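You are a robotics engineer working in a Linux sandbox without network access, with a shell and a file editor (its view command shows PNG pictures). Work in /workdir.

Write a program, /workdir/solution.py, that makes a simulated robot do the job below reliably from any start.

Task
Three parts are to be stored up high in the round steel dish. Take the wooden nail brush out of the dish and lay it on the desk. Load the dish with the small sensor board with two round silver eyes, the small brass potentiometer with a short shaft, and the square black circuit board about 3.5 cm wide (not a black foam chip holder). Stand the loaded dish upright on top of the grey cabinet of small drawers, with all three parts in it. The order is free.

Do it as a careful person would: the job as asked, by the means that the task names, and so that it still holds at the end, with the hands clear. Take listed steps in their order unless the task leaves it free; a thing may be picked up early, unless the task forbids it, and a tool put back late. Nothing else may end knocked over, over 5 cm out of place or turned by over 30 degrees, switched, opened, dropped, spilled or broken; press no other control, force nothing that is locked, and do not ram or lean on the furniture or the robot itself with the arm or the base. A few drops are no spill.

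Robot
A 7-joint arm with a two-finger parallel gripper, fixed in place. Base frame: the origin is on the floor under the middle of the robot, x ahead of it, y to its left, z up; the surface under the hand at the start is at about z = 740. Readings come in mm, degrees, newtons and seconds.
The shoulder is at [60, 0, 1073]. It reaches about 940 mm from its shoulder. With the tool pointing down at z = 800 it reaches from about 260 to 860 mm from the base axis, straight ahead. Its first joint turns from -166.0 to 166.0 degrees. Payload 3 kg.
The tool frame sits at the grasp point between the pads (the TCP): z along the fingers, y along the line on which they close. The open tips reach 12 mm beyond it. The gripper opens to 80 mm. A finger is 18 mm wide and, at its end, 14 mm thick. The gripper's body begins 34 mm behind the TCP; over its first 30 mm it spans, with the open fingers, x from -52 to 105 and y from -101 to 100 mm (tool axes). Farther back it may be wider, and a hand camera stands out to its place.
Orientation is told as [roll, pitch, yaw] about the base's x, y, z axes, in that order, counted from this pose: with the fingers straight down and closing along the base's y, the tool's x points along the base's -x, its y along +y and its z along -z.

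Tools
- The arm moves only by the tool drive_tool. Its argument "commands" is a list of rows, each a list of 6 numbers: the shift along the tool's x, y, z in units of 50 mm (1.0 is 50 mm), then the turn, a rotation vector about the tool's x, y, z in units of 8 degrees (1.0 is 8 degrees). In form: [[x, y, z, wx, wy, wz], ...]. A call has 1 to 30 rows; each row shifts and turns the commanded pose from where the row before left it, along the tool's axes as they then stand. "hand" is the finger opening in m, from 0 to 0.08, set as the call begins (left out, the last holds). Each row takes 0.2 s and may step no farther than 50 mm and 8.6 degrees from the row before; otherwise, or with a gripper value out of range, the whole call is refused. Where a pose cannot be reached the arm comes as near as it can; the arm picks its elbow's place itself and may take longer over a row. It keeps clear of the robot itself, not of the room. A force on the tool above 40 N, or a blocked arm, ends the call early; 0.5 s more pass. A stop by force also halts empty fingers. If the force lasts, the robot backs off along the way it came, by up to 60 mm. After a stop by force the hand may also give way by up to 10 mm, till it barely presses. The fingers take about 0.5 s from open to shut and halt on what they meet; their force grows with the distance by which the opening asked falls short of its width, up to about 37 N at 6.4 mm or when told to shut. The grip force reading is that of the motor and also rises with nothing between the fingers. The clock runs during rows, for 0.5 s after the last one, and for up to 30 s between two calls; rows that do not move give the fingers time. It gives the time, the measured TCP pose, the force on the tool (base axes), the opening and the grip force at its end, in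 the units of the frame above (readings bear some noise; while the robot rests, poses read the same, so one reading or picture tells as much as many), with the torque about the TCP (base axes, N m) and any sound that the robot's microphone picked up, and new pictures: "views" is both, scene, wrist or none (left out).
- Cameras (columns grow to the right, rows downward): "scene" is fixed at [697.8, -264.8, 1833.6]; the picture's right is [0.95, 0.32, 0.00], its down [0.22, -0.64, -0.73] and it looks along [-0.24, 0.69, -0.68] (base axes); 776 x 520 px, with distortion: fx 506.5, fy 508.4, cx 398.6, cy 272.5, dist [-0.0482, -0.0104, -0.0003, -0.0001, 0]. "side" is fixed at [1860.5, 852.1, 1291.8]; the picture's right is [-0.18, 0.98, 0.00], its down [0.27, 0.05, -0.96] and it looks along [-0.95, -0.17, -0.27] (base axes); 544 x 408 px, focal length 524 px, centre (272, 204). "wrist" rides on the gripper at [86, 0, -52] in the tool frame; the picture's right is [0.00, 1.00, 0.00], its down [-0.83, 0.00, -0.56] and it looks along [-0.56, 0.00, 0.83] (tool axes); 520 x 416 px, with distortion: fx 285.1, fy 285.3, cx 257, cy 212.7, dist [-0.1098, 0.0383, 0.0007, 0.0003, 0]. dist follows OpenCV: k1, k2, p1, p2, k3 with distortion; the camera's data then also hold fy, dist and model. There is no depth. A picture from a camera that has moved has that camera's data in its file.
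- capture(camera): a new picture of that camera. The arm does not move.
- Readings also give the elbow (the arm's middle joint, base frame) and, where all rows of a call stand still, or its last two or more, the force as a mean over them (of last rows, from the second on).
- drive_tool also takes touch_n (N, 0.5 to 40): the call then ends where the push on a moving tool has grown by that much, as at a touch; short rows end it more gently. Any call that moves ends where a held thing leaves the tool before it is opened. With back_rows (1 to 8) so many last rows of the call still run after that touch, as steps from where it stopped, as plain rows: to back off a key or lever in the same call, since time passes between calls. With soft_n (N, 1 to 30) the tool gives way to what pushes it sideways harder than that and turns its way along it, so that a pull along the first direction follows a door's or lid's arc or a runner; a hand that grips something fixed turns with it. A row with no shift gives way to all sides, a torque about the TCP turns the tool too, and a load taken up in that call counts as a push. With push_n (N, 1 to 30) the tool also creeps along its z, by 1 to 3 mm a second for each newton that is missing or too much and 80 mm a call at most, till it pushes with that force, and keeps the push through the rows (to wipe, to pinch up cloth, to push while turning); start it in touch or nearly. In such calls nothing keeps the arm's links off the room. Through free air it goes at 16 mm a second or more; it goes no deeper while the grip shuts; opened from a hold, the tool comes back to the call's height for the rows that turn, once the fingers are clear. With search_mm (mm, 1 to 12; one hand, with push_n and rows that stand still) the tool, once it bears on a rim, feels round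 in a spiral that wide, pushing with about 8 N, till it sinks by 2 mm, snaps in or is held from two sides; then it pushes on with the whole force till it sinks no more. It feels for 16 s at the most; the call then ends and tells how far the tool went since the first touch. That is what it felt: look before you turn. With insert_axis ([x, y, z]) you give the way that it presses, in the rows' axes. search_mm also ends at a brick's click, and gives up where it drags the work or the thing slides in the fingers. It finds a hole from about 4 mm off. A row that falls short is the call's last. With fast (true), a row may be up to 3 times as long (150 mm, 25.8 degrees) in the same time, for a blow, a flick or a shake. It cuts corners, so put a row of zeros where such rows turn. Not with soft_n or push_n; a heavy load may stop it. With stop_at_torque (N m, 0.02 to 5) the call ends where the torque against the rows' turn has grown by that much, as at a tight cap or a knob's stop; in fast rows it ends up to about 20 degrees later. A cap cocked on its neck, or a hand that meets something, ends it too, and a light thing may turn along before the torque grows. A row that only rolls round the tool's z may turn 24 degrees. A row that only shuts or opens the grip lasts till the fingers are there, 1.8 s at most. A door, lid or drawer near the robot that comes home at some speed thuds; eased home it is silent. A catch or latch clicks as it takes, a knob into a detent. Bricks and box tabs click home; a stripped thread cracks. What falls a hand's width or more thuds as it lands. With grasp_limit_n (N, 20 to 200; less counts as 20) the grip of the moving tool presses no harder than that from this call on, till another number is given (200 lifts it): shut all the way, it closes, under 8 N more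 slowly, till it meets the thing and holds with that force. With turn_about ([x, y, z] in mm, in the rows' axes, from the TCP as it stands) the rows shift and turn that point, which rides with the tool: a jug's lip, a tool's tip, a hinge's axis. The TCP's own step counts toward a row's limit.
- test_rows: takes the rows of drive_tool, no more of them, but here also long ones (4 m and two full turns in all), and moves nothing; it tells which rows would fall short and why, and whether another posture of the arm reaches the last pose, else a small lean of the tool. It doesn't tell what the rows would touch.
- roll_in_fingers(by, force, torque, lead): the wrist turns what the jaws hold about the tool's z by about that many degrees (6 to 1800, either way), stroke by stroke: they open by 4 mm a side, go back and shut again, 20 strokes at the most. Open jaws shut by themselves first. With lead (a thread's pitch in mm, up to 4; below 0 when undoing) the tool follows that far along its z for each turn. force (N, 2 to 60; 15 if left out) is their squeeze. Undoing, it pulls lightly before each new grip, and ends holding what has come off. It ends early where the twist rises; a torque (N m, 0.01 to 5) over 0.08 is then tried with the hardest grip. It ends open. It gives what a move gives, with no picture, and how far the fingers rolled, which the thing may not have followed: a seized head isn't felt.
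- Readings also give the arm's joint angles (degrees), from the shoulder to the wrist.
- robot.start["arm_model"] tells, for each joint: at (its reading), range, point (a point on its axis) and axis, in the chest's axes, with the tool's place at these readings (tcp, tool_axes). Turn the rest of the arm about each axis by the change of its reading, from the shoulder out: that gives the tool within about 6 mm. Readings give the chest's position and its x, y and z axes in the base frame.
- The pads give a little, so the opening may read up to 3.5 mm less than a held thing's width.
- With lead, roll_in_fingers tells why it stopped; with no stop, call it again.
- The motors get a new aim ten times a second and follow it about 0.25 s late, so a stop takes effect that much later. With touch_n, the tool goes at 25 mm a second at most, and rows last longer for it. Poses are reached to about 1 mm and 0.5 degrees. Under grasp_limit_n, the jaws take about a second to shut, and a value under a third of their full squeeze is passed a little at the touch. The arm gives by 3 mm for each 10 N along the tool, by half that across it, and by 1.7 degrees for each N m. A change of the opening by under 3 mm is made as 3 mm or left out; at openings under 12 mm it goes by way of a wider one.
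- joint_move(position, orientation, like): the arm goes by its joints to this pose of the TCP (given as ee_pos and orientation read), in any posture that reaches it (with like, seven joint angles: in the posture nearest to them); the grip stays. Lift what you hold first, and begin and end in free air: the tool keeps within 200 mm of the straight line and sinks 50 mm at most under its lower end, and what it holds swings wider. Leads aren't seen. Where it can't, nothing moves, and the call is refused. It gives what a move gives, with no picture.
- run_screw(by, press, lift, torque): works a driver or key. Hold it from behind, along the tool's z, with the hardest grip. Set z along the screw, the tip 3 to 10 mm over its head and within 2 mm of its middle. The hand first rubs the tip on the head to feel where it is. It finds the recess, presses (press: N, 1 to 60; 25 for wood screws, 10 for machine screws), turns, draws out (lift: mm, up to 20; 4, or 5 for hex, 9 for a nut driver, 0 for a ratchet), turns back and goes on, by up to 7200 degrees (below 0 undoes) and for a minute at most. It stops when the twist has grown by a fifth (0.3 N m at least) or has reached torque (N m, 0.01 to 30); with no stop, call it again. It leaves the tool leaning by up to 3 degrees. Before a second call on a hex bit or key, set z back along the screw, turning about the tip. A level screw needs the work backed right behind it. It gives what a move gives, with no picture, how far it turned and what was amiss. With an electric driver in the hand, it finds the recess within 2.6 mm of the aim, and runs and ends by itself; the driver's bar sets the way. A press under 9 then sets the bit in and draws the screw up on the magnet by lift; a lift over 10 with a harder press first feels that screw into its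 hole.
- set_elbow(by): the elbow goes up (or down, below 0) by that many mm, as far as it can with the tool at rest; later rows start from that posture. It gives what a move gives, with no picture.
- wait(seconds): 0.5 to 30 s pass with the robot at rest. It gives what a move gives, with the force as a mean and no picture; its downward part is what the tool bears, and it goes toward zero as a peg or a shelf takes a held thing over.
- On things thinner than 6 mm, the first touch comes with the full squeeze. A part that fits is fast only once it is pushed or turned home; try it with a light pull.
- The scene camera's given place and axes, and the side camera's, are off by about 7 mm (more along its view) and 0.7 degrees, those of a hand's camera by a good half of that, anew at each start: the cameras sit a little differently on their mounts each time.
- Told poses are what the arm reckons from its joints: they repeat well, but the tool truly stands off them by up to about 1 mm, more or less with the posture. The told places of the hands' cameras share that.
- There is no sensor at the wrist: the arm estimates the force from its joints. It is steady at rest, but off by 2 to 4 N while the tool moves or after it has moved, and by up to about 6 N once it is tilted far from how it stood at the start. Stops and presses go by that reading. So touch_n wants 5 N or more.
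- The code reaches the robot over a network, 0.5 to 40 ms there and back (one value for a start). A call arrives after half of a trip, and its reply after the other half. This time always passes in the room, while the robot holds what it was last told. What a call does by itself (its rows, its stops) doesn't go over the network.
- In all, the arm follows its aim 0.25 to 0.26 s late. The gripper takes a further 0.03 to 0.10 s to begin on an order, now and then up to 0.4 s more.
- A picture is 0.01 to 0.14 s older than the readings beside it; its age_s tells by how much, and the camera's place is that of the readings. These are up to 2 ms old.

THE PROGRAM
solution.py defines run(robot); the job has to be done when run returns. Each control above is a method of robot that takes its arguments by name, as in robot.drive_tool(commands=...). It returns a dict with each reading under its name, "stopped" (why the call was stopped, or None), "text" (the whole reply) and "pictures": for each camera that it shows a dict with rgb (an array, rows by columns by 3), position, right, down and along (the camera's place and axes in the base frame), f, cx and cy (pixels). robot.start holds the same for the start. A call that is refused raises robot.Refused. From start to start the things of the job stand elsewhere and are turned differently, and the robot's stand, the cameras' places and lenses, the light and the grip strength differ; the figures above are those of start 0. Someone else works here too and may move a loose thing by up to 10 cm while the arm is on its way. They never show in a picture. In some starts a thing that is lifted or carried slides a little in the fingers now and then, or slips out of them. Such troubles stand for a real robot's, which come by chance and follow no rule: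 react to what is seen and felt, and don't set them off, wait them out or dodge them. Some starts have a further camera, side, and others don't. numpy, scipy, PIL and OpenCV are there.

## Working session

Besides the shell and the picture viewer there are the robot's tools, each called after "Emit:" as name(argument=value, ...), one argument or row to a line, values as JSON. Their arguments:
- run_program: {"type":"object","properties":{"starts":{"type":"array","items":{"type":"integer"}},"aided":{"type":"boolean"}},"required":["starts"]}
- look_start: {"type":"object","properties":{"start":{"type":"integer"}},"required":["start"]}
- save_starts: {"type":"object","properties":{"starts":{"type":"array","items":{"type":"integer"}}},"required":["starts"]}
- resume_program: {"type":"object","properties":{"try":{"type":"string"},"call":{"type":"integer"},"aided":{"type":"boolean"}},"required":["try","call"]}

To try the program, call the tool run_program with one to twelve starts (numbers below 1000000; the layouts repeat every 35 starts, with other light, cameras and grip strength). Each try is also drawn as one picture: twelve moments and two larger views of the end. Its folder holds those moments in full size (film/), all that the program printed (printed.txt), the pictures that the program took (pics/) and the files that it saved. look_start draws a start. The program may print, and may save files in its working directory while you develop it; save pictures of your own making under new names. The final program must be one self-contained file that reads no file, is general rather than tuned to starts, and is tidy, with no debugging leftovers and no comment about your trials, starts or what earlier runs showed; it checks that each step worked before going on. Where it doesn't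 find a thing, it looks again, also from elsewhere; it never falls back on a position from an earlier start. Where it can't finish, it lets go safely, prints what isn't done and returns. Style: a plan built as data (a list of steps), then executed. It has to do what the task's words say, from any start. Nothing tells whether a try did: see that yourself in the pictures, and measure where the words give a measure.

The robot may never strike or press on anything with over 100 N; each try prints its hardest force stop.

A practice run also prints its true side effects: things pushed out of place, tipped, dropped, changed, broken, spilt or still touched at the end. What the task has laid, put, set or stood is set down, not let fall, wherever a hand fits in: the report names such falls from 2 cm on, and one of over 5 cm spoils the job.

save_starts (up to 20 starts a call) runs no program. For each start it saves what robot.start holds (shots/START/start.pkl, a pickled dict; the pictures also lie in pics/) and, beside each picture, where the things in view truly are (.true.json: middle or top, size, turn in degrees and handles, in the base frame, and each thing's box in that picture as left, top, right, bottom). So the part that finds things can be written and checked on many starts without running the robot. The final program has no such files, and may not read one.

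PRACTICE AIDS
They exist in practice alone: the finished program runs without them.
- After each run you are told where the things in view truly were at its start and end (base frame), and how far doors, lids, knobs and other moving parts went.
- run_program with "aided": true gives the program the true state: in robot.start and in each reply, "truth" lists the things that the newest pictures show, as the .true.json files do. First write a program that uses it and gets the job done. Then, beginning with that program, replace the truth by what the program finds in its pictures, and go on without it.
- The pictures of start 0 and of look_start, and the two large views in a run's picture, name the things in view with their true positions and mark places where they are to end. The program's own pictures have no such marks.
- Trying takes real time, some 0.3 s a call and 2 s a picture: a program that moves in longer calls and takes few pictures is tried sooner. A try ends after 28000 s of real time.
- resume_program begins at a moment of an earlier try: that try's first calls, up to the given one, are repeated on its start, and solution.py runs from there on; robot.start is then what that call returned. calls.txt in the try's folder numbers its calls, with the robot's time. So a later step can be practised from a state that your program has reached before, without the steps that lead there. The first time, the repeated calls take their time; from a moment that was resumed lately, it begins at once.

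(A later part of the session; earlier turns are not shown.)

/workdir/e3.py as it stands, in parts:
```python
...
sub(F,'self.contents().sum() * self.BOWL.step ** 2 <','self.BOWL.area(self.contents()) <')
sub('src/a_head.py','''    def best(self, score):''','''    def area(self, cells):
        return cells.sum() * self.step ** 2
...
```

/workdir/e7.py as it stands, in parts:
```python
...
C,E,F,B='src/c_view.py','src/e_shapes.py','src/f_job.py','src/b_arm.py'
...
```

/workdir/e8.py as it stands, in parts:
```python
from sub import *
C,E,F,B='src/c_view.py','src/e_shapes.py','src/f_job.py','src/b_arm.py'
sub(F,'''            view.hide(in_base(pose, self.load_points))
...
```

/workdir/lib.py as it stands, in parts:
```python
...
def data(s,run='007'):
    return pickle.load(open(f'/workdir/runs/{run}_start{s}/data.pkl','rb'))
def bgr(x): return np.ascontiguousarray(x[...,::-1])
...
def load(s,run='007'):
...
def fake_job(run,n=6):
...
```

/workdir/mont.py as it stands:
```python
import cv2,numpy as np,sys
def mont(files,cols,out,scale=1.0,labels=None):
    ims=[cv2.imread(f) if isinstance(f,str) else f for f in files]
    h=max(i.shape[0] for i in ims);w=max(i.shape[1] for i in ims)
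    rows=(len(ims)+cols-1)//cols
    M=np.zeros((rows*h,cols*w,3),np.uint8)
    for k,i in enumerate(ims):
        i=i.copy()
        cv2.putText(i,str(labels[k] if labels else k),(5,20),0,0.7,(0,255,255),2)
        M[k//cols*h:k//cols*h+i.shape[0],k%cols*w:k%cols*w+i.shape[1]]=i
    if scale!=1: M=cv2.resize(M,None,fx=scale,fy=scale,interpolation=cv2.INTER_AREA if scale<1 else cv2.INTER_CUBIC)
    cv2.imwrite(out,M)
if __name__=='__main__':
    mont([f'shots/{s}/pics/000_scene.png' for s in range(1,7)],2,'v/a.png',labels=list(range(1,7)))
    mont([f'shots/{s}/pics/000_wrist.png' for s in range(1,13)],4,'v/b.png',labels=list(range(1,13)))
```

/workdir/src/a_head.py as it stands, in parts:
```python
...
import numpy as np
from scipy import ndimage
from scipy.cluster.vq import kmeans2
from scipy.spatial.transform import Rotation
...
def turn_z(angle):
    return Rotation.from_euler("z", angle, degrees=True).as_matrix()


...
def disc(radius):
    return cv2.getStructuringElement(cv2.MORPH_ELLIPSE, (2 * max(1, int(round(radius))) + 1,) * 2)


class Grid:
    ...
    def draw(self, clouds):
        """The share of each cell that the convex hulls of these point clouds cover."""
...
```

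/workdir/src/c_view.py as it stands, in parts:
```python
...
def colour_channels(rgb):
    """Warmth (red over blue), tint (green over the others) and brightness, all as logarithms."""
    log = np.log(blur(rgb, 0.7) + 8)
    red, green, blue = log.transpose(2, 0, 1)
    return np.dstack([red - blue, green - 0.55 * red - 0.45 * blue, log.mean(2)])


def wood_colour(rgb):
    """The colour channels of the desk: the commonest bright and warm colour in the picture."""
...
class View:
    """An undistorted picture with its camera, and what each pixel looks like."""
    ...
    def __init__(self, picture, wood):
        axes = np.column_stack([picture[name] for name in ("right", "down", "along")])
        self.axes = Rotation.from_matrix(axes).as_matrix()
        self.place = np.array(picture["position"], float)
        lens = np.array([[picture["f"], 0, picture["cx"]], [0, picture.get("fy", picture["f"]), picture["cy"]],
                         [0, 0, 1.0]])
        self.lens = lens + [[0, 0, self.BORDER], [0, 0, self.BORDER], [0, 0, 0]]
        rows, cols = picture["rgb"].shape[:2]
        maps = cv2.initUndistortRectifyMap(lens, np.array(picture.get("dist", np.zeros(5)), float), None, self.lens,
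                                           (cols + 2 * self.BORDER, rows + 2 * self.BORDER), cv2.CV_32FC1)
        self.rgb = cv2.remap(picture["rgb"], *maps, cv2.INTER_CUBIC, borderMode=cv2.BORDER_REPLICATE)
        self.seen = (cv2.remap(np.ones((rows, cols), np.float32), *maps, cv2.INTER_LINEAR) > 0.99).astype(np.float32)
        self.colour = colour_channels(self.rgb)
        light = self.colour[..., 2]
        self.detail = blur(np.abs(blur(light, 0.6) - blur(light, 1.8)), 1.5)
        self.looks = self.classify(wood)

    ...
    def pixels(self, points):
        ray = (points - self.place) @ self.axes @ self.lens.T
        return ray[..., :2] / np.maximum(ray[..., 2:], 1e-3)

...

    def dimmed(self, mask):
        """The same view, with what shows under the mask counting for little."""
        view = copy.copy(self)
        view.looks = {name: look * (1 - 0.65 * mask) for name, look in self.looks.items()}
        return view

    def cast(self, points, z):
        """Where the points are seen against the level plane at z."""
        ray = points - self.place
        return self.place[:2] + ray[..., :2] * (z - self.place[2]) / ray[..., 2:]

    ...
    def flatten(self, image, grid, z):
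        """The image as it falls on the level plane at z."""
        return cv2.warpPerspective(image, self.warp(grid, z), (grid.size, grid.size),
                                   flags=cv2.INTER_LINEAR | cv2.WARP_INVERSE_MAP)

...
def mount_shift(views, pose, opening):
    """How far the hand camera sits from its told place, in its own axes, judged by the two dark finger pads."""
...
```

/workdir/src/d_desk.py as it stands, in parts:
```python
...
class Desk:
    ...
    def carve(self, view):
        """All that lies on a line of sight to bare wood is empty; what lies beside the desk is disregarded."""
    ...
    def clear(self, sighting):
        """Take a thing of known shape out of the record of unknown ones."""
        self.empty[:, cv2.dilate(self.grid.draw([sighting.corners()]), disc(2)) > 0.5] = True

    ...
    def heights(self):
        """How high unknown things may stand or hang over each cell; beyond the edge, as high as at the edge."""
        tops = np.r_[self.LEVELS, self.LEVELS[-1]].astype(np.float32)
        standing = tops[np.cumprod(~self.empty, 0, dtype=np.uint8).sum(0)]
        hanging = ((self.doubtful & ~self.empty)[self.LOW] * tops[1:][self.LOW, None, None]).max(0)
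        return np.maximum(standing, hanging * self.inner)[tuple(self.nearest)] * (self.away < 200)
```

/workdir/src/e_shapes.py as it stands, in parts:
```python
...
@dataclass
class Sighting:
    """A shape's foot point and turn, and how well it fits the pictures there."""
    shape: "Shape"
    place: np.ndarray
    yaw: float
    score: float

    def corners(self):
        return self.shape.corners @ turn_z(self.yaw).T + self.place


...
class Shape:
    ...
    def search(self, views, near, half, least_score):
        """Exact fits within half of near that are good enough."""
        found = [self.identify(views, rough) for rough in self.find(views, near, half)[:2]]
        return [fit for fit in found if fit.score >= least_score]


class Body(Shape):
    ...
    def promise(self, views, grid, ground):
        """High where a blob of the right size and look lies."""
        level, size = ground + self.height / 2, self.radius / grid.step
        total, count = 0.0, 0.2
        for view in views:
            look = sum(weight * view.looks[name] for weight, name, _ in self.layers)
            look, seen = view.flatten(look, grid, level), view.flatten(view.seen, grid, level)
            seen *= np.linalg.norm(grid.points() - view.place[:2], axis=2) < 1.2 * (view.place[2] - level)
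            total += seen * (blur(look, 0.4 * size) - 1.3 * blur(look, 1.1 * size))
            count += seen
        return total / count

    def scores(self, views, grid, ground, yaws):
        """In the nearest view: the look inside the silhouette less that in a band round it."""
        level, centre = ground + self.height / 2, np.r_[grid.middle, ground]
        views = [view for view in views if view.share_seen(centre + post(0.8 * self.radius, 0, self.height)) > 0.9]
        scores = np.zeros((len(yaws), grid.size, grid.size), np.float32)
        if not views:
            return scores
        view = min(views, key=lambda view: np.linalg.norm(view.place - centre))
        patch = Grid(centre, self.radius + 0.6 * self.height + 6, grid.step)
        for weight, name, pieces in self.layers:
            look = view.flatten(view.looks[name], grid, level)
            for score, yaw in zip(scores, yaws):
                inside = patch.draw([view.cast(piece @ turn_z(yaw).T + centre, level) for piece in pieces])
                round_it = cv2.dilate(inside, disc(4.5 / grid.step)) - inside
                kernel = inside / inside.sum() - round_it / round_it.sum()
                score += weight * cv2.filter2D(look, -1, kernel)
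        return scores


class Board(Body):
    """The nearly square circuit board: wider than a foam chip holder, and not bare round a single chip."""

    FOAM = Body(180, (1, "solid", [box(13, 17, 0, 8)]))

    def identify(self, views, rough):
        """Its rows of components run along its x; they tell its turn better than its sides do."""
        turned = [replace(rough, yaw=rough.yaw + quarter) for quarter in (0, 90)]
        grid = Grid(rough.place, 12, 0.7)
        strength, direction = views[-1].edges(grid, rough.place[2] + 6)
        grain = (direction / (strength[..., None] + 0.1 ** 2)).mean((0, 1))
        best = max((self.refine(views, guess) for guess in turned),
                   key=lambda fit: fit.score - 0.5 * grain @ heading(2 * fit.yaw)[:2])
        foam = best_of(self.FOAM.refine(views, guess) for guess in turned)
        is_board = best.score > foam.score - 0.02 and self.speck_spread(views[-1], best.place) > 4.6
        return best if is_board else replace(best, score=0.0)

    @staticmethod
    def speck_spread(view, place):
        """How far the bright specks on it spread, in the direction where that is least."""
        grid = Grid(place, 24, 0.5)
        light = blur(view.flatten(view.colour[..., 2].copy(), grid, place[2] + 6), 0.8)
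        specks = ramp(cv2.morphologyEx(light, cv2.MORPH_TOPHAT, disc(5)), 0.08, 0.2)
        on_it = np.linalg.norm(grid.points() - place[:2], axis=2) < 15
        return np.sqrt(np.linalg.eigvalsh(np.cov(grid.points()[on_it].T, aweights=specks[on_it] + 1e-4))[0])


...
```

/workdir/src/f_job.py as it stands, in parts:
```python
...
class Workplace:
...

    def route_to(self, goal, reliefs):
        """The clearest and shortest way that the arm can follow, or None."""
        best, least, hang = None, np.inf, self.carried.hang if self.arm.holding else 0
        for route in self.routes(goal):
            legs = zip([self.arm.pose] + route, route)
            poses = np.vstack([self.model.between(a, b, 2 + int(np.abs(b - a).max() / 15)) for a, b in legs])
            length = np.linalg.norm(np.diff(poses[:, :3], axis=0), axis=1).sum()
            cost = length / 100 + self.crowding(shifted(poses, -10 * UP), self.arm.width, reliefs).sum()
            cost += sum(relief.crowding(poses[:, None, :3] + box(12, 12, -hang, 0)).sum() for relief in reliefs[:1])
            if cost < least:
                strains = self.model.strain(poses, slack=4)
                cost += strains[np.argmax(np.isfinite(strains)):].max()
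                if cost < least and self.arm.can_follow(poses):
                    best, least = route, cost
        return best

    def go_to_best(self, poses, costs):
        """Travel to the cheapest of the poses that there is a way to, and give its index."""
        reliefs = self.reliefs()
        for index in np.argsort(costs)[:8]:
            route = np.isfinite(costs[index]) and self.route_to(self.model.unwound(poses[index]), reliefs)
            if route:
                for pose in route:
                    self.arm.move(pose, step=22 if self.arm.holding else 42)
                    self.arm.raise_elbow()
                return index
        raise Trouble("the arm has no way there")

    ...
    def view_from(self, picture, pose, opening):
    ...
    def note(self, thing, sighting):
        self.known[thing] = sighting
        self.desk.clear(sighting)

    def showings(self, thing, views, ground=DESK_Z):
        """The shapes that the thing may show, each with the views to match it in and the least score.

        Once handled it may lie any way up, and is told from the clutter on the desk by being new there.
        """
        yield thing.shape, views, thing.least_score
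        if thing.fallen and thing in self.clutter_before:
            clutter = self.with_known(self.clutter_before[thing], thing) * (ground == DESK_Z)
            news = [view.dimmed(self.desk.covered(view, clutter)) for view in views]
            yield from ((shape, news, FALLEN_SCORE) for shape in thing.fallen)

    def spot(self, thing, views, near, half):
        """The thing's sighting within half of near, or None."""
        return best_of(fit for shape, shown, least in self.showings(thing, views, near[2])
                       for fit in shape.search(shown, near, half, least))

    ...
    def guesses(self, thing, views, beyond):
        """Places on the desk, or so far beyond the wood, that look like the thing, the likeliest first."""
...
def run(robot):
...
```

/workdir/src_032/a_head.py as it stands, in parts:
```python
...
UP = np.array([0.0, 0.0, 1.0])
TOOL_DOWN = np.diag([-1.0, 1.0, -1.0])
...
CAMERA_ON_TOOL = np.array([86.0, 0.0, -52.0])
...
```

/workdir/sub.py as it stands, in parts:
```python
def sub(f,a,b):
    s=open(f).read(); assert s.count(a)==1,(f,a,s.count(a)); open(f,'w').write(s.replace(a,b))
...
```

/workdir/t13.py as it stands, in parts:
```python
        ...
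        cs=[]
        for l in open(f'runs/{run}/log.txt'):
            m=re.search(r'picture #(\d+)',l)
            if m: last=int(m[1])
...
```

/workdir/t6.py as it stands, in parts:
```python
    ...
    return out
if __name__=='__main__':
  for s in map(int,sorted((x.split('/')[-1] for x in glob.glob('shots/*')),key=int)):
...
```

```bash
cd /workdir && cat > t27.py <<'E'
import sys,re,ast,pickle,glob
from lib import *
from multiprocessing import Pool
cv2.setNumThreads(1)
def one(run):
    G,j,d=fake_job(run); T={t.name:t for t in (G['CABINET'],G['DISH'],G['BRUSH'])+G['PARTS']}
    L=open(f'runs/{run}/log.txt').read().splitlines(); out=[]; last=None; nsv=0; pics=[]
    for i,l in enumerate(L):
        m=re.search(r'picture #(\d+)',l)
        if m:
            k=int(m.group(1)); pics.append(k)
            if k<6: continue
            nxt=[x for x in L[i+1:i+40] if 'picture' not in x and 'go_to_best' not in x and 'route_to' not in x and 'can_follow' not in x]
            if nxt and 'survey' in nxt[0] and sum('picture' in x for x in L[i+1:L.index(nxt[0],i)])<8: continue
            p,held=d['pics'][k]; v=j.view_from(*p)
            if held: continue
            j.desk.carve(v)
            snap=[t for t in j.clutter_before]
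            if not snap or v.place[2]>1130: continue
            c=v.place+v.axes[:,2]*(740-v.place[2])/v.axes[2,2]
            # note what the log saw in this picture
            said=[]
            for x in L[i+1:i+4]:
                mm=re.search(r'(spot|confirm) ([a-z ]+?) (?:\[.*?\] )?(\(\[.*\))',x)
                if mm: said.append((T[mm.group(2)],ast.literal_eval(mm.group(3))))
                if 'picture' in x: break
            for t,s in said:
                sh=t.shape if len(s)<4 else t.fallen[int(s[3][1:])]
                j.known[t]=G['Sighting'](sh,np.array(s[0],float),s[1],s[2])
            for t in (G['BRUSH'],)+G['PARTS']:
                real=t in j.clutter_before
                if not real: j.clutter_before[t]=j.clutter_before[snap[-1]]
                best=G['best_of'](f for sh,shown,least in list(j.showings(t,[v]))[1:] for f in sh.search(shown,c,130,0.1))
                if not real: del j.clutter_before[t]
                here=[s for tt,s in said if tt is t]
                if best:
                    x,y=v.pixels(best.place+5*UP); crop=cv2.getRectSubPix(bgr(v.rgb),(130,130),(float(x),float(y)))
                    out.append(dict(run=run,k=k,name=t.name,real=real,place=best.place,yaw=best.yaw,score=best.score,said=here,crop=crop,known=j.known[t].place if t in j.known else None))
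                elif here: out.append(dict(run=run,k=k,name=t.name,real=real,place=None,score=0,said=here,crop=None,known=None))
        elif 'survey mount' in l:
            nsv+=1
            if nsv>1:
                j.overview=[j.view_from(*d['pics'][k][0]) for k in pics[-8:]]; j.desk=G['Desk'](j.grid,j.overview)
                for v in j.overview: j.desk.carve(v)
                for s in j.known.values(): j.desk.clear(s)
        else:
            mm=re.search(r'(spot|confirm) ([a-z ]+?) (?:\[.*?\] )?(\(\[.*\))',l)
            if mm:
                t=T[mm.group(2)]; s=ast.literal_eval(mm.group(3)); last=t
                sh=t.shape if len(s)<4 else t.fallen[int(s[3][1:])]
                j.note(t,G['Sighting'](sh,np.array(s[0],float),s[1],s[2]))
            elif 'set_fingers 0 ->' in l and last in j.known and float(l.split('->')[1])>1:
                j.clutter_before.pop(last,None); j.clutter_before[last]=j.desk.heights(); j.known.pop(last); last=None
    return out
def safe(run):
    try: return one(run)
    except Exception as e: print(run,repr(e)); return []
if __name__=='__main__':
    runs=[f.split('/')[1] for f in sorted(glob.glob('runs/02[0-9]_*/data.pkl'))]
    if len(sys.argv)>1: runs=sys.argv[1:]
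    with Pool(2) as P: res=sum(P.map(safe,runs,1),[])
    pickle.dump(res,open('fresh.pkl','wb')); print(len(res))
E
time OMP_NUM_THREADS=1 OPENBLAS_NUM_THREADS=1 python3 t27.py 029_start125 023_start27; python3 - <<'E'
import pickle,numpy as np
for r in pickle.load(open('/workdir/fresh.pkl','rb')):
    if r['score']>0.16: print(r['run'],r['k'],r['name'],r['real'],np.round(r['place']),round(r['score'],2),r['said'],r['known'])
E
```

```text
299
029_start125 14 nail brush True [254. 330. 740.] 0.16 [([204, 400, 754], -5, 0.54, 'F1')] [204. 400. 754.]
029_start125 17 nail brush True [416. 402. 740.] 0.55 [([415, 401, 740], -5, 0.53, 'F1')] [415. 401. 740.]
029_start125 18 sensor board False [499. 308. 740.] 0.21 [([499, 308, 740], 175, 0.89)] [499. 308. 740.]
029_start125 19 sensor board False [497. 310. 740.] 0.18 [([499, 309, 740], 173, 0.76)] [499. 309. 740.]
029_start125 22 black board False [529. 473. 740.] 0.19 [([529, 473, 740], 142, 0.92)] [529. 473. 740.]
029_start125 22 potentiometer False [618. 550. 740.] 0.2 [] None
029_start125 23 black board False [534. 472. 740.] 0.17 [([533, 472, 740], 142, 0.87)] [533. 472. 740.]
029_start125 23 potentiometer False [581. 522. 740.] 0.17 [] None
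029_start125 24 black board True [539. 478. 740.] 0.37 [([539, 478, 740], 134, 0.92)] [539. 478. 740.]
029_start125 25 black board True [539. 479. 740.] 0.34 [([539, 479, 740], 134, 0.86)] [539. 479. 740.]
029_start125 25 potentiometer False [581. 522. 740.] 0.18 [] None
029_start125 27 nail brush True [136. 416. 740.] 0.17 [] [415. 401. 740.]
029_start125 28 potentiometer False [623. 421. 740.] 0.2 [([624, 422, 740], 104, 0.81)] [624. 422. 740.]
029_start125 31 nail brush True [109. 271. 740.] 0.2 [] [415. 401. 740.]
029_start125 32 nail brush True [211. 319. 740.] 0.17 [] [415. 401. 740.]
029_start125 34 nail brush True [ 57. 633. 740.] 0.18 [] [415. 401. 740.]
029_start125 34 sensor board True [ 74. 580. 740.] 0.24 [] None
029_start125 34 black board True [ 72. 583. 740.] 0.33 [] None
029_start125 34 potentiometer True [ 64. 575. 740.] 0.21 [] None
029_start125 35 nail brush True [ 88. 665. 740.] 0.2 [] [415. 401. 740.]
029_start125 44 nail brush True [199. 780. 740.] 0.17 [] [415. 401. 740.]
029_start125 44 sensor board True [ 73. 581. 740.] 0.23 [([72, 581, 740], 36, 0.25, 'F0')] [ 72. 581. 740.]
029_start125 44 potentiometer True [ 85. 591. 740.] 0.16 [] None
029_start125 45 sensor board True [ 74. 581. 740.] 0.23 [([74, 581, 740], 45, 0.25, 'F0')] [ 74. 581. 740.]
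029_start125 45 potentiometer True [ 85. 590. 740.] 0.23 [] None
029_start125 46 sensor board True [ 73. 580. 740.] 0.23 [([72, 581, 740], 146, 0.26, 'F0')] [ 72. 581. 740.]
029_start125 46 black board True [ 73. 581. 740.] 0.17 [] None
029_start125 46 potentiometer True [ 85. 575. 740.] 0.24 [] None
029_start125 47 sensor board True [ 74. 581. 740.] 0.26 [([74, 580, 740], 152, 0.56)] [ 74. 580. 740.]
029_start125 48 sensor board True [ 74. 581. 740.] 0.23 [] [ 74. 580. 740.]
029_start125 48 black board True [ 74. 582. 740.] 0.16 [] None
029_start125 48 potentiometer True [ 61. 587. 740.] 0.23 [] None
029_start125 50 nail brush True [ 86. 667. 740.] 0.21 [] [415. 401. 740.]
029_start125 50 sensor board True [ 79. 582. 740.] 0.23 [] [ 74. 580. 740.]
029_start125 59 nail brush True [281. 592. 740.] 0.22 [] [415. 401. 740.]
029_start125 59 sensor board True [281. 511. 740.] 0.39 [([281, 511, 740], 170, 0.84)] [281. 511. 740.]
029_start125 59 potentiometer True [240. 536. 740.] 0.23 [] None
029_start125 60 sensor board True [277. 512. 740.] 0.32 [([277, 512, 740], 170, 0.71)] [277. 512. 740.]
029_start125 60 black board True [246. 548. 740.] 0.22 [] None
029_start125 60 potentiometer True [253. 540. 740.] 0.21 [] None
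029_start125 62 nail brush True [350. 661. 740.] 0.34 [] [415. 401. 740.]
029_start125 63 nail brush True [318. 649. 740.] 0.21 [] [415. 401. 740.]
029_start125 72 nail brush True [ 98. 667. 740.] 0.2 [] [415. 401. 740.]
029_start125 72 potentiometer True [190. 721. 740.] 0.17 [] None
029_start125 73 nail brush True [133. 685. 740.] 0.17 [] [415. 401. 740.]
029_start125 73 sensor board True [ 73. 581. 740.] 0.23 [([73, 582, 740], 40, 0.25, 'F0')] [ 73. 582. 740.]
029_start125 73 potentiometer True [193. 717. 740.] 0.17 [] None
029_start125 74 sensor board True [ 74. 580. 740.] 0.23 [([73, 580, 740], 45, 0.25, 'F0')] [ 73. 580. 740.]
029_start125 74 potentiometer True [ 85. 590. 740.] 0.23 [] None
029_start125 75 sensor board True [ 74. 580. 740.] 0.23 [([73, 580, 740], 45, 0.25, 'F0')] [ 73. 580. 740.]
029_start125 75 potentiometer True [ 85. 590. 740.] 0.22 [] None
029_start125 76 nail brush True [  9. 652. 740.] 0.23 [] [415. 401. 740.]
029_start125 76 sensor board True [ 74. 579. 740.] 0.26 [([74, 578, 740], 59, 0.39)] [ 74. 578. 740.]
029_start125 76 potentiometer True [ 76. 592. 740.] 0.19 [] None
029_start125 78 nail brush True [351. 667. 740.] 0.35 [] [415. 401. 740.]
029_start125 79 nail brush True [295. 631. 740.] 0.3 [] [415. 401. 740.]
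029_start125 88 nail brush True [ 69. 641. 740.] 0.17 [] [415. 401. 740.]
029_start125 88 sensor board True [ 26. 642. 740.] 0.19 [] None
029_start125 88 potentiometer True [ 40. 644. 740.] 0.22 [] None
029_start125 89 nail brush True [ -6. 649. 740.] 0.32 [] [415. 401. 740.]
029_start125 89 sensor board True [ 28. 642. 740.] 0.21 [] None
029_start125 89 potentiometer True [ 41. 645. 740.] 0.22 [] None
029_start125 90 sensor board True [-30. 648. 740.] 0.26 [([-40, 639, 740], 15, 0.26, 'F0')] [-40. 639. 740.]
029_start125 90 potentiometer True [ 29. 645. 740.] 0.2 [] None
029_start125 91 sensor board True [-30. 648. 740.] 0.26 [([-40, 638, 740], 19, 0.26, 'F0')] [-40. 638. 740.]
029_start125 91 potentiometer True [ 27. 645. 740.] 0.2 [] None
029_start125 92 sensor board True [-35. 648. 740.] 0.24 [([-47, 638, 740], -1, 0.45)] [-47. 638. 740.]
029_start125 92 potentiometer True [ 38. 646. 740.] 0.2 [] None
029_start125 93 nail brush True [  8. 649. 740.] 0.23 [] [415. 401. 740.]
029_start125 93 sensor board True [-21. 651. 740.] 0.29 [] [-47. 638. 740.]
029_start125 93 black board True [-18. 645. 740.] 0.19 [] None
029_start125 93 potentiometer True [-28. 650. 740.] 0.19 [] None
029_start125 95 nail brush True [ 56. 645. 740.] 0.32 [] [415. 401. 740.]
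029_start125 95 sensor board True [-46. 653. 740.] 0.26 [] [-47. 638. 740.]
029_start125 95 black board True [-14. 645. 740.] 0.18 [] None
029_start125 95 potentiometer True [ 57. 641. 740.] 0.22 [] None
029_start125 96 nail brush True [ 62. 635. 740.] 0.29 [] [415. 401. 740.]
029_start125 96 sensor board True [ 36. 644. 740.] 0.2 [] [-47. 638. 740.]
029_start125 96 black board True [-14. 646. 740.] 0.17 [] None
029_start125 96 potentiometer True [ 56. 639. 740.] 0.22 [] None
029_start125 105 nail brush True [ 75. 642. 740.] 0.18 [] [415. 401. 740.]
029_start125 105 sensor board True [ 34. 643. 740.] 0.22 [] [-47. 638. 740.]
029_start125 105 potentiometer True [ 54. 641. 740.] 0.21 [] None
029_start125 106 nail brush True [  3. 651. 740.] 0.28 [] [415. 401. 740.]
029_start125 106 sensor board True [ 36. 644. 740.] 0.24 [] [-47. 638. 740.]
029_start125 106 black board True [-18. 644. 740.] 0.18 [] None
029_start125 106 potentiometer True [ 55. 641. 740.] 0.22 [] None
029_start125 107 nail brush True [719. 680. 740.] 0.25 [] [415. 401. 740.]
029_start125 107 black board True [695. 679. 740.] 0.18 [] None
029_start125 107 potentiometer True [738. 690. 740.] 0.22 [] None
029_start125 108 nail brush True [715. 685. 740.] 0.34 [] [415. 401. 740.]
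029_start125 108 black board True [695. 680. 740.] 0.18 [] None
029_start125 108 potentiometer True [736. 532. 740.] 0.23 [] None
029_start125 109 nail brush True [713. 682. 740.] 0.26 [] [415. 401. 740.]
029_start125 109 black board True [696. 678. 740.] 0.17 [] None
029_start125 109 potentiometer True [737. 690. 740.] 0.22 [] None
029_start125 111 nail brush True [  5. 650. 740.] 0.18 [] [415. 401. 740.]
029_start125 111 sensor board True [-23. 652. 740.] 0.29 [] [-47. 638. 740.]
029_start125 111 black board True [-18. 647. 740.] 0.19 [] None
029_start125 111 potentiometer True [-28. 651. 740.] 0.19 [] None
029_start125 112 nail brush True [  3. 652. 740.] 0.28 [] [415. 401. 740.]
029_start125 112 sensor board True [-22. 653. 740.] 0.28 [] [-47. 638. 740.]
029_start125 112 black board True [-19. 646. 740.] 0.2 [] None
029_start125 112 potentiometer True [-23. 658. 740.] 0.18 [] None
029_start125 113 nail brush True [591. 628. 740.] 0.16 [] [415. 401. 740.]
029_start125 113 potentiometer True [612. 646. 740.] 0.2 [] None
029_start125 114 nail brush True [590. 644. 740.] 0.21 [] [415. 401. 740.]
029_start125 115 nail brush True [282. 572. 740.] 0.21 [] [415. 401. 740.]
029_start125 115 potentiometer True [271. 600. 740.] 0.18 [] None
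029_start125 116 nail brush True [ 68. 643. 740.] 0.29 [] [415. 401. 740.]
029_start125 116 sensor board True [ 34. 646. 740.] 0.25 [] [-47. 638. 740.]
029_start125 116 black board True [ 39. 641. 740.] 0.17 [] None
029_start125 116 potentiometer True [ 55. 643. 740.] 0.22 [] None
029_start125 117 nail brush True [717. 682. 740.] 0.24 [] [415. 401. 740.]
029_start125 117 black board True [696. 678. 740.] 0.19 [] None
029_start125 117 potentiometer True [737. 690. 740.] 0.23 [] None
029_start125 118 nail brush True [714. 686. 740.] 0.34 [] [415. 401. 740.]
029_start125 118 black board True [736. 679. 740.] 0.18 [] None
029_start125 118 potentiometer True [738. 690. 740.] 0.22 [] None
029_start125 119 nail brush True [719. 680. 740.] 0.25 [] [415. 401. 740.]
029_start125 119 black board True [695. 678. 740.] 0.18 [] None
029_start125 119 potentiometer True [736. 574. 740.] 0.22 [] None
029_start125 121 nail brush True [ 63. 643. 740.] 0.18 [] [415. 401. 740.]
029_start125 121 sensor board True [-28. 653. 740.] 0.27 [] [-47. 638. 740.]
029_start125 121 black board True [-18. 646. 740.] 0.19 [] None
029_start125 121 potentiometer True [ 55. 640. 740.] 0.23 [] None
029_start125 122 nail brush True [ 48. 645. 740.] 0.28 [] [415. 401. 740.]
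029_start125 122 sensor board True [-25. 653. 740.] 0.28 [] [-47. 638. 740.]
029_start125 122 black board True [-18. 647. 740.] 0.2 [] None
029_start125 122 potentiometer True [ 63. 640. 740.] 0.23 [] None
029_start125 123 nail brush True [ -9. 651. 740.] 0.17 [] [415. 401. 740.]
029_start125 123 sensor board True [-22. 653. 740.] 0.29 [] [-47. 638. 740.]
029_start125 123 black board True [-18. 648. 740.] 0.19 [([52, 640, 740], 89, 0.27, 'F0')] [ 52. 640. 740.]
029_start125 123 potentiometer True [ 20. 652. 740.] 0.18 [] None
029_start125 124 sensor board True [-28. 653. 740.] 0.28 [] [-47. 638. 740.]
029_start125 124 black board True [-17. 647. 740.] 0.18 [] [ 52. 640. 740.]
029_start125 124 potentiometer True [ 24. 651. 740.] 0.19 [] None
029_start125 125 nail brush True [-11. 653. 740.] 0.29 [] [415. 401. 740.]
029_start125 125 sensor board True [-22. 653. 740.] 0.28 [] [-47. 638. 740.]
029_start125 125 black board True [-19. 646. 740.] 0.2 [([49, 641, 740], 89, 0.26, 'F0')] [ 49. 641. 740.]
029_start125 125 potentiometer True [-23. 658. 740.] 0.18 [] None
029_start125 126 sensor board True [  8. 649. 740.] 0.27 [] [-47. 638. 740.]
029_start125 126 black board True [-17. 647. 740.] 0.18 [] [ 49. 641. 740.]
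029_start125 126 potentiometer True [ 19. 651. 740.] 0.19 [] None
029_start125 127 nail brush True [282. 572. 740.] 0.21 [] [415. 401. 740.]
029_start125 127 potentiometer True [271. 600. 740.] 0.18 [] None
029_start125 128 nail brush True [ 92. 638. 740.] 0.22 [] [415. 401. 740.]
029_start125 128 black board True [ 39. 641. 740.] 0.17 [] [ 49. 641. 740.]
029_start125 128 potentiometer True [ 82. 638. 740.] 0.19 [] None
029_start125 129 nail brush True [755. 531. 740.] 0.19 [] [415. 401. 740.]
029_start125 129 potentiometer True [737. 530. 740.] 0.24 [([738, 572, 740], 89, 0.29, 'F0')] [738. 572. 740.]
029_start125 130 nail brush True [756. 578. 740.] 0.23 [] [415. 401. 740.]
029_start125 130 potentiometer True [737. 530. 740.] 0.22 [([738, 530, 740], 93, 0.32, 'F0')] [738. 530. 740.]
029_start125 132 nail brush True [782. 542. 740.] 0.21 [] [415. 401. 740.]
029_start125 132 sensor board True [771. 544. 740.] 0.2 [] [-47. 638. 740.]
029_start125 132 potentiometer True [735. 534. 740.] 0.3 [([735, 534, 740], 108, 0.32, 'F0')] [735. 534. 740.]
029_start125 133 sensor board True [769. 545. 740.] 0.2 [] [-47. 638. 740.]
029_start125 133 potentiometer True [734. 535. 740.] 0.31 [([735, 536, 740], 106, 0.42)] [735. 536. 740.]
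029_start125 134 nail brush True [769. 622. 740.] 0.31 [] [415. 401. 740.]
029_start125 134 sensor board True [762. 554. 740.] 0.2 [] [-47. 638. 740.]
029_start125 134 potentiometer True [739. 539. 740.] 0.33 [([739, 540, 740], 120, 0.33, 'F0')] [739. 540. 740.]
029_start125 135 nail brush True [767. 617. 740.] 0.24 [] [415. 401. 740.]
029_start125 135 sensor board True [764. 551. 740.] 0.19 [] [-47. 638. 740.]
029_start125 135 potentiometer True [738. 539. 740.] 0.33 [([738, 539, 740], 120, 0.33, 'F0')] [738. 539. 740.]
029_start125 136 nail brush True [771. 558. 740.] 0.21 [] [415. 401. 740.]
029_start125 136 sensor board True [763. 550. 740.] 0.19 [] [-47. 638. 740.]
029_start125 136 potentiometer True [738. 539. 740.] 0.33 [([738, 539, 740], 120, 0.33, 'F0')] [738. 539. 740.]
029_start125 137 nail brush True [772. 623. 740.] 0.33 [] [415. 401. 740.]
029_start125 137 sensor board True [761. 554. 740.] 0.2 [] [-47. 638. 740.]
029_start125 137 potentiometer True [739. 540. 740.] 0.32 [([739, 540, 740], 122, 0.32, 'F0')] [739. 540. 740.]
029_start125 138 nail brush True [765. 617. 740.] 0.31 [] [415. 401. 740.]
029_start125 138 sensor board True [764. 551. 740.] 0.19 [] [-47. 638. 740.]
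029_start125 138 potentiometer True [738. 539. 740.] 0.32 [([739, 539, 740], 118, 0.32, 'F0')] [739. 539. 740.]
023_start27 14 nail brush True [133. 265. 740.] 0.18 [] None
023_start27 14 potentiometer False [282. 392. 740.] 0.17 [] None
023_start27 15 nail brush True [693. 456. 740.] 0.48 [([693, 456, 740], 161, 0.47, 'F0')] [693. 456. 740.]
023_start27 16 nail brush True [696. 454. 740.] 0.5 [([696, 454, 740], 161, 0.49, 'F0')] [696. 454. 740.]
023_start27 18 nail brush True [701. 400. 740.] 0.5 [([700, 400, 740], 161, 0.5, 'F0')] [700. 400. 740.]
023_start27 19 nail brush True [443. 250. 740.] 0.22 [] [700. 400. 740.]
023_start27 21 nail brush True [277. 597. 740.] 0.25 [] [700. 400. 740.]
023_start27 22 nail brush True [448. 251. 740.] 0.21 [] [700. 400. 740.]
023_start27 22 sensor board True [574. 329. 740.] 0.41 [([574, 330, 740], 67, 0.89)] [574. 330. 740.]
023_start27 23 sensor board True [573. 328. 740.] 0.39 [([573, 329, 740], 67, 0.85)] [573. 329. 740.]
023_start27 25 nail brush True [275. 595. 740.] 0.26 [] [700. 400. 740.]
023_start27 26 nail brush True [495. 592. 740.] 0.16 [] [700. 400. 740.]
023_start27 26 black board False [465. 484. 740.] 0.16 [([465, 484, 740], 154, 0.87)] [465. 484. 740.]
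023_start27 29 black board True [463. 473. 740.] 0.35 [([463, 473, 740], 153, 0.88)] [463. 473. 740.]
023_start27 30 black board True [463. 474. 740.] 0.36 [([465, 474, 740], 151, 0.88)] [465. 474. 740.]
023_start27 32 potentiometer False [281. 392. 740.] 0.17 [] None
023_start27 33 potentiometer False [359. 427. 740.] 0.19 [([359, 427, 740], 132, 0.75)] [359. 427. 740.]
023_start27 34 nail brush True [420. 483. 740.] 0.17 [] [700. 400. 740.]
023_start27 35 nail brush True [278. 596. 740.] 0.26 [] [700. 400. 740.]
023_start27 37 nail brush True [211. 245. 740.] 0.23 [] [700. 400. 740.]
023_start27 37 potentiometer True [348. 312. 740.] 0.36 [([348, 312, 740], 2, 0.76)] [348. 312. 740.]
023_start27 38 potentiometer True [347. 312. 740.] 0.34 [([346, 312, 740], 20, 0.71)] [346. 312. 740.]
023_start27 40 nail brush True [222. 324. 740.] 0.17 [] [700. 400. 740.]
023_start27 40 potentiometer True [280. 387. 740.] 0.16 [] None
023_start27 41 nail brush True [250. 324. 740.] 0.17 [] [700. 400. 740.]
real	7m7.912s
user	9m6.877s
sys	0m3.984s
```

```bash
cd /workdir && cat > t26.py <<'E'
from sub import sub
F='src/f_job.py'; E='src/e_shapes.py'; C='src/c_view.py'
sub(C,'''    def dimmed(self, mask):
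        """The same view, with what shows under the mask counting for little."""
        view = copy.copy(self)
        view.looks = {name: look * (1 - 0.65 * mask) for name, look in self.looks.items()}
        return view
''','''    def apart_from(self, mask):
        """The same view, in which bodies are matched without heeding these pixels."""
        view = copy.copy(self)
        view.heeded = 1 - mask
        return view
''')
sub(C,'''        self.colour = colour_channels(self.rgb)
''','''        self.colour, self.heeded = colour_channels(self.rgb), np.ones_like(self.seen)
''')
sub(E,'''            look = sum(weight * view.looks[name] for weight, name, _ in self.layers)
''','''            look = view.heeded * sum(weight * view.looks[name] for weight, name, _ in self.layers)
''')
sub(E,'''            look = view.flatten(view.looks[name], grid, level)
            for score, yaw in zip(scores, yaws):
                inside = patch.draw([view.cast(piece @ turn_z(yaw).T + centre, level) for piece in pieces])
                round_it = cv2.dilate(inside, disc(4.5 / grid.step)) - inside
                kernel = inside / inside.sum() - round_it / round_it.sum()
                score += weight * cv2.filter2D(look, -1, kernel)
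''','''            look = view.flatten(np.dstack([view.looks[name] * view.heeded, view.heeded]), grid, level)
            for score, yaw in zip(scores, yaws):
                inside = patch.draw([view.cast(piece @ turn_z(yaw).T + centre, level) for piece in pieces])
                round_it = cv2.dilate(inside, disc(4.5 / grid.step)) - inside
                score += weight * (self.mean_over(inside, look) - self.mean_over(round_it, look))
''')
sub(E,'''    def scores(self, views, grid, ground, yaws):
        """In the nearest view''','''    @staticmethod
    def mean_over(patch, look):
        """The mean look over the heeded cells of the patch, wherever it is laid; lower where few are heeded."""
        total, share = cv2.split(cv2.filter2D(look, -1, patch / patch.sum()))
        return total / np.maximum(share, 0.7)

    def scores(self, views, grid, ground, yaws):
        """In the nearest view''')
sub(F,'view.dimmed(','view.apart_from(')
E
python3 t26.py; cat > t28.py <<'E'
import json,glob
from lib import *
G={}; exec(''.join(open(f).read() for f in sorted(glob.glob('/workdir/src/[a-z]_*.py'))),G)
R='runs/032_start136/pics/'
def pic(n,w):
    d=json.load(open(f'{R}{n:03d}_wrist.json')); d['rgb']=cv2.imread(f'{R}{n:03d}_wrist.png')[...,::-1].copy()
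    A=np.column_stack([d[k] for k in('right','down','along')]); C=np.column_stack([[0,1,0],[-0.829,0,-0.559],[-0.559,0,0.829]])
    T=Rotation.from_matrix(A@C.T).as_matrix(); p=np.array(d['position'])-T@CAMERA_ON_TOOL
    return d,np.r_[p,Rotation.from_matrix(T@TOOL_DOWN.T).as_euler('xyz',degrees=True)],w
class Rb: start=pickle.load(open('shots/31/start.pkl','rb'))
j=G['Job'](Rb); P=[pic(n,80) for n in (5,9,14,18,22,27)]
j.wood=wood_colour(np.vstack([p[0]['rgb'] for p in P])); j.mount=mount_shift([View(p[0],j.wood) for p in P],*P[-1][1:]); print(j.mount)
j.overview=[j.view_from(*p) for p in P]; j.desk=G['Desk'](j.grid,j.overview)
for v in j.overview: j.desk.carve(v)
for n in (31,35,38,42,47,51,56,85,117,122,126,130): j.desk.carve(j.view_from(*pic(n,80)))
B=G['BOARD']; j.clutter_before[B]=j.desk.heights(); ims=[]
for n in (151,154):
    v=j.view_from(*pic(n,0)); j.desk.carve(v); t=time.time()
    s=j.spot(B,[v],np.array([440,460,740.]),130); print(s and (s.place,s.yaw,s.score),time.time()-t)
    m=list(j.showings(B,[v]))[1][1][0].heeded
    im=(bgr(v.rgb)*(0.45+0.55*m[...,None])).astype(np.uint8)
    if s: cv2.polylines(im,[cv2.convexHull(v.pixels(s.corners()).astype(np.int32))],True,(0,255,0),1)
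    ims.append(im)
ov=[j.view_from(*pic(n,0)) for n in (161,165,169,172,176,185,189,193)]
for v in ov: j.desk.carve(v)
t=time.time(); print([p.round() for p in j.guesses(B,ov,12)],time.time()-t)
mont(ims,2,'v/a.png',1.4)
E
python3 t28.py
```

```text
[-1.23988009  0.48075101 -2.74092425]
(array([492.6556349, 517.3443651, 740.       ]), np.float64(123.36), 0.3063884377479553) 6.026479482650757
(array([491.3443651, 516.6556349, 740.       ]), np.float64(121.67999999999999), 0.26783910393714905) 7.466425180435181
[array([744., 676., 740.]), array([488., 518., 740.]), array([230., 388., 740.]), array([ 80., 622., 740.])] 5.023993492126465
```

View /workdir/v/a.png

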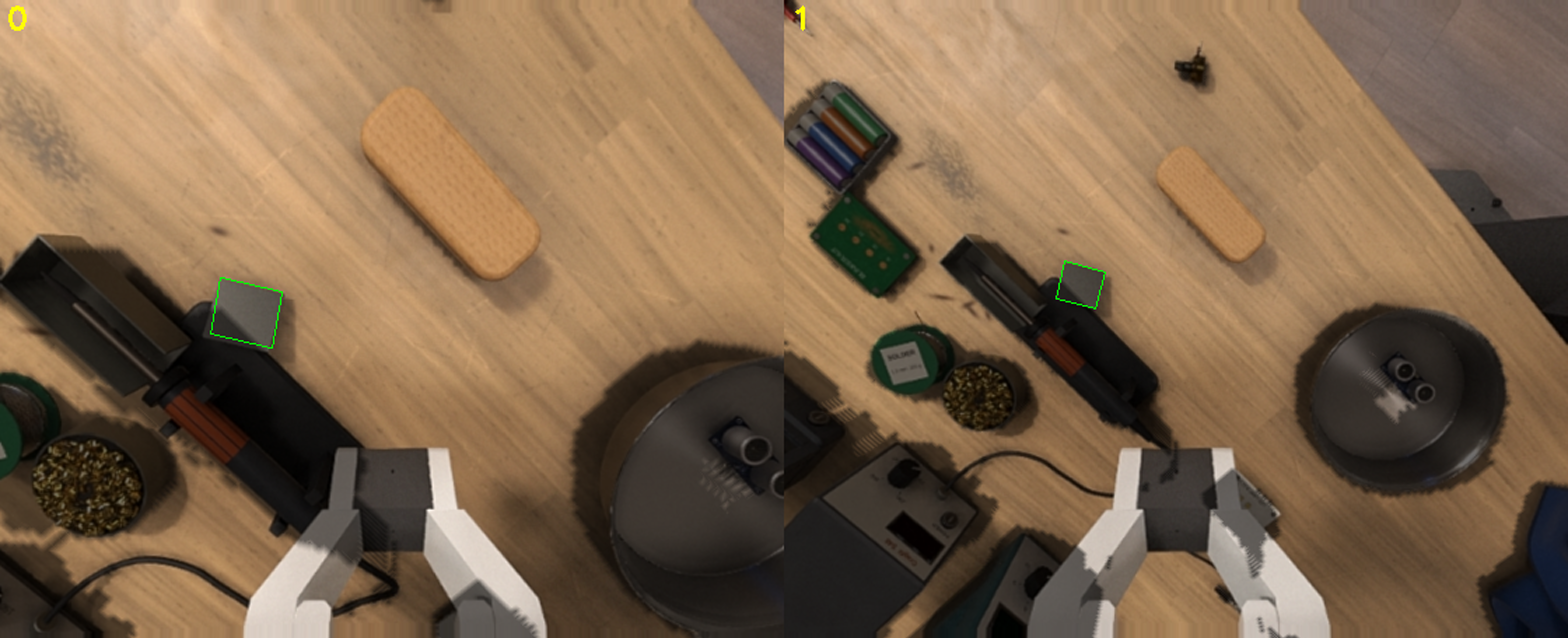

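```bash
cd /workdir && cat > t29.py <<'E'
exec(open('t28.py').read().split("for n in (151,154)")[0])
import cProfile,pstats
v=j.view_from(*pic(151,0)); j.desk.carve(v)
cProfile.run("j.spot(B,[v],np.array([440,460,740.]),130)",'p.out'); pstats.Stats('p.out').sort_stats('tottime').print_stats(6)
E
python3 t29.py | tail -14
```

```text
         16520 function calls (16277 primitive calls) in 6.182 seconds

   Ordered by: internal time
   List reduced from 221 to 6 due to restriction <6>

   ncalls  tottime  percall  cumtime  percall filename:lineno(function)
      460    5.704    0.012    5.704    0.012 {filter2D}
      583    0.073    0.000    0.073    0.000 {method 'reduce' of 'numpy.ufunc' objects}
       48    0.057    0.001    0.057    0.001 {warpPerspective}
      460    0.042    0.000    0.042    0.000 {split}
       26    0.040    0.002    6.008    0.231 <string>:584(scores)
      460    0.038    0.000    5.800    0.013 <string>:578(mean_over)
```

```bash
cd /workdir && python3 - <<'E'
import cv2,numpy as np,time
from scipy import signal
for n,k in ((51,35),(123,105)):
    a=np.random.rand(n,n,2).astype(np.float32); K=np.random.rand(k,k).astype(np.float32); a0=a[...,0].copy()
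    for name,f in (('2ch',lambda:cv2.filter2D(a,-1,K)),('1ch',lambda:cv2.filter2D(a0,-1,K)),('fft',lambda:signal.fftconvolve(a,K[::-1,::-1,None],'same',axes=(0,1)))):
        t=time.time()
        for _ in range(30): f()
        print(n,name,round((time.time()-t)/30*1000,2))
E
```

```text
51 2ch 7.37
51 1ch 4.49
51 fft 0.58
123 2ch 17.59
123 1ch 9.9
123 fft 2.66
```

```bash
cd /workdir && cat > t26.py <<'E'
from sub import sub
E='src/e_shapes.py'
sub('src/a_head.py','from scipy import ndimage\n','from scipy import ndimage, signal\n')
sub(E,'''        total, share = cv2.split(cv2.filter2D(look, -1, patch / patch.sum()))
        return total / np.maximum(share, 0.7)
''','''        means = signal.fftconvolve(look, patch[::-1, ::-1, None] / patch.sum(), "same", axes=(0, 1))
        return means[..., 0] / np.maximum(means[..., 1], 0.7)
''')
E
python3 t26.py; python3 t28.py; (OMP_NUM_THREADS=1 OPENBLAS_NUM_THREADS=1 timeout 3000 python3 t27.py > t27.out 2>&1 &) ; sleep 500; cat t27.out
```

```text
[-1.23988009  0.48075101 -2.74092425]
(array([492.6556349, 517.3443651, 740.       ]), np.float64(123.36), 0.3063884377479553) 1.3681879043579102
(array([491.3443651, 516.6556349, 740.       ]), np.float64(121.67999999999999), 0.2678391635417938) 1.5183072090148926
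[array([744., 676., 740.]), array([488., 518., 740.]), array([230., 388., 740.]), array([ 80., 622., 740.])] 1.990156650543213
```

```bash
cd /workdir && sleep 560; cat t27.out; pgrep -f t27.py | wc -l
```

```text
4
```

```bash
cd /workdir && for i in $(seq 56); do pgrep -f "python3 t27.py" >/dev/null || break; sleep 10; done; cat t27.out
```

```text
(no output)
```

```bash
cd /workdir && for i in $(seq 56); do [ -s t27.out ] && break; sleep 10; done; cat t27.out; ps aux | grep t27 | head -5 | cut -c1-120
```

```text
2194
agent     9822  0.0  0.0   4320  2592 ?        S    07:22   0:00 grep t27
```

```bash
cd /workdir && cat > t30.py <<'E'
from lib import *
from collections import Counter
R=pickle.load(open('fresh.pkl','rb'))
fp=[];tp=[];miss=[]
for r in R:
    said=[s for s in r['said'] if s[0][2]==740]
    if said and r['real']:
        ok=r['place'] is not None and np.linalg.norm(r['place']-said[0][0])<12
        (tp if ok and r['score']>=0.25 else miss).append(r)
    elif r['place'] is not None and r['score']>0.2 and not(r['known'] is not None and np.linalg.norm(r['known'][:2]-r['place'][:2])<25): fp.append(r)
print(len(tp),len(miss),len(fp))
for r in miss:
    if len(r['said'][0])>3 and '125' not in r['run']: print('miss',r['run'],r['k'],r['name'],r['place'] is not None and r['place'].round(),round(r['score'],2),r['said'][0])
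for n in ('nail brush','sensor board','black board','potentiometer'):
    print(n,'tp',np.percentile([r['score'] for r in tp if r['name']==n],[0,10,50]).round(2),'fp',Counter(r['score']>0.25 for r in fp if r['name']==n))
seen=[];ims=[]
for r in sorted(fp,key=lambda r:-r['score']):
    if any(q['run']==r['run'] and np.linalg.norm(q['place']-r['place'])<30 for q in seen): continue
    seen.append(r); im=cv2.resize(r['crop'],(170,170)); cv2.circle(im,(85,85),2,(0,0,255),-1)
    cv2.putText(im,f"{r['name'][:4]} {r['score']:.2f} {r['run'][:3]}/{r['run'][9:]}#{r['k']}",(0,165),0,0.38,(0,255,255),1); ims.append(im)
print(len(ims)); mont(ims[:54],9,'v/a.png',1)
E
python3 t30.py
```

```text
77 79 724
miss 024_start28 26 nail brush [509. 401. 740.] 0.57 ([507, 386, 740], 168, 0.38, 'F0')
miss 026_start105 54 sensor board False 0 ([657, 545, 740], 94, 0.27, 'F0')
miss 026_start105 71 potentiometer [581. 530. 740.] 0.17 ([820, 529, 740], 262, 0.25, 'F0')
miss 026_start105 77 potentiometer [803. 676. 740.] 0.14 ([736, 528, 740], 89, 0.32, 'F0')
miss 026_start105 79 potentiometer [723. 529. 740.] 0.15 ([821, 529, 740], 264, 0.25, 'F0')
nail brush tp [0.25 0.26 0.48] fp Counter({True: 159, False: 151})
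sensor board tp [0.26 0.3  0.39] fp Counter({True: 27, False: 22})
black board tp [0.33 0.34 0.35] fp Counter({True: 14, False: 8})
potentiometer tp [0.29 0.31 0.33] fp Counter({False: 203, True: 140})
327
```

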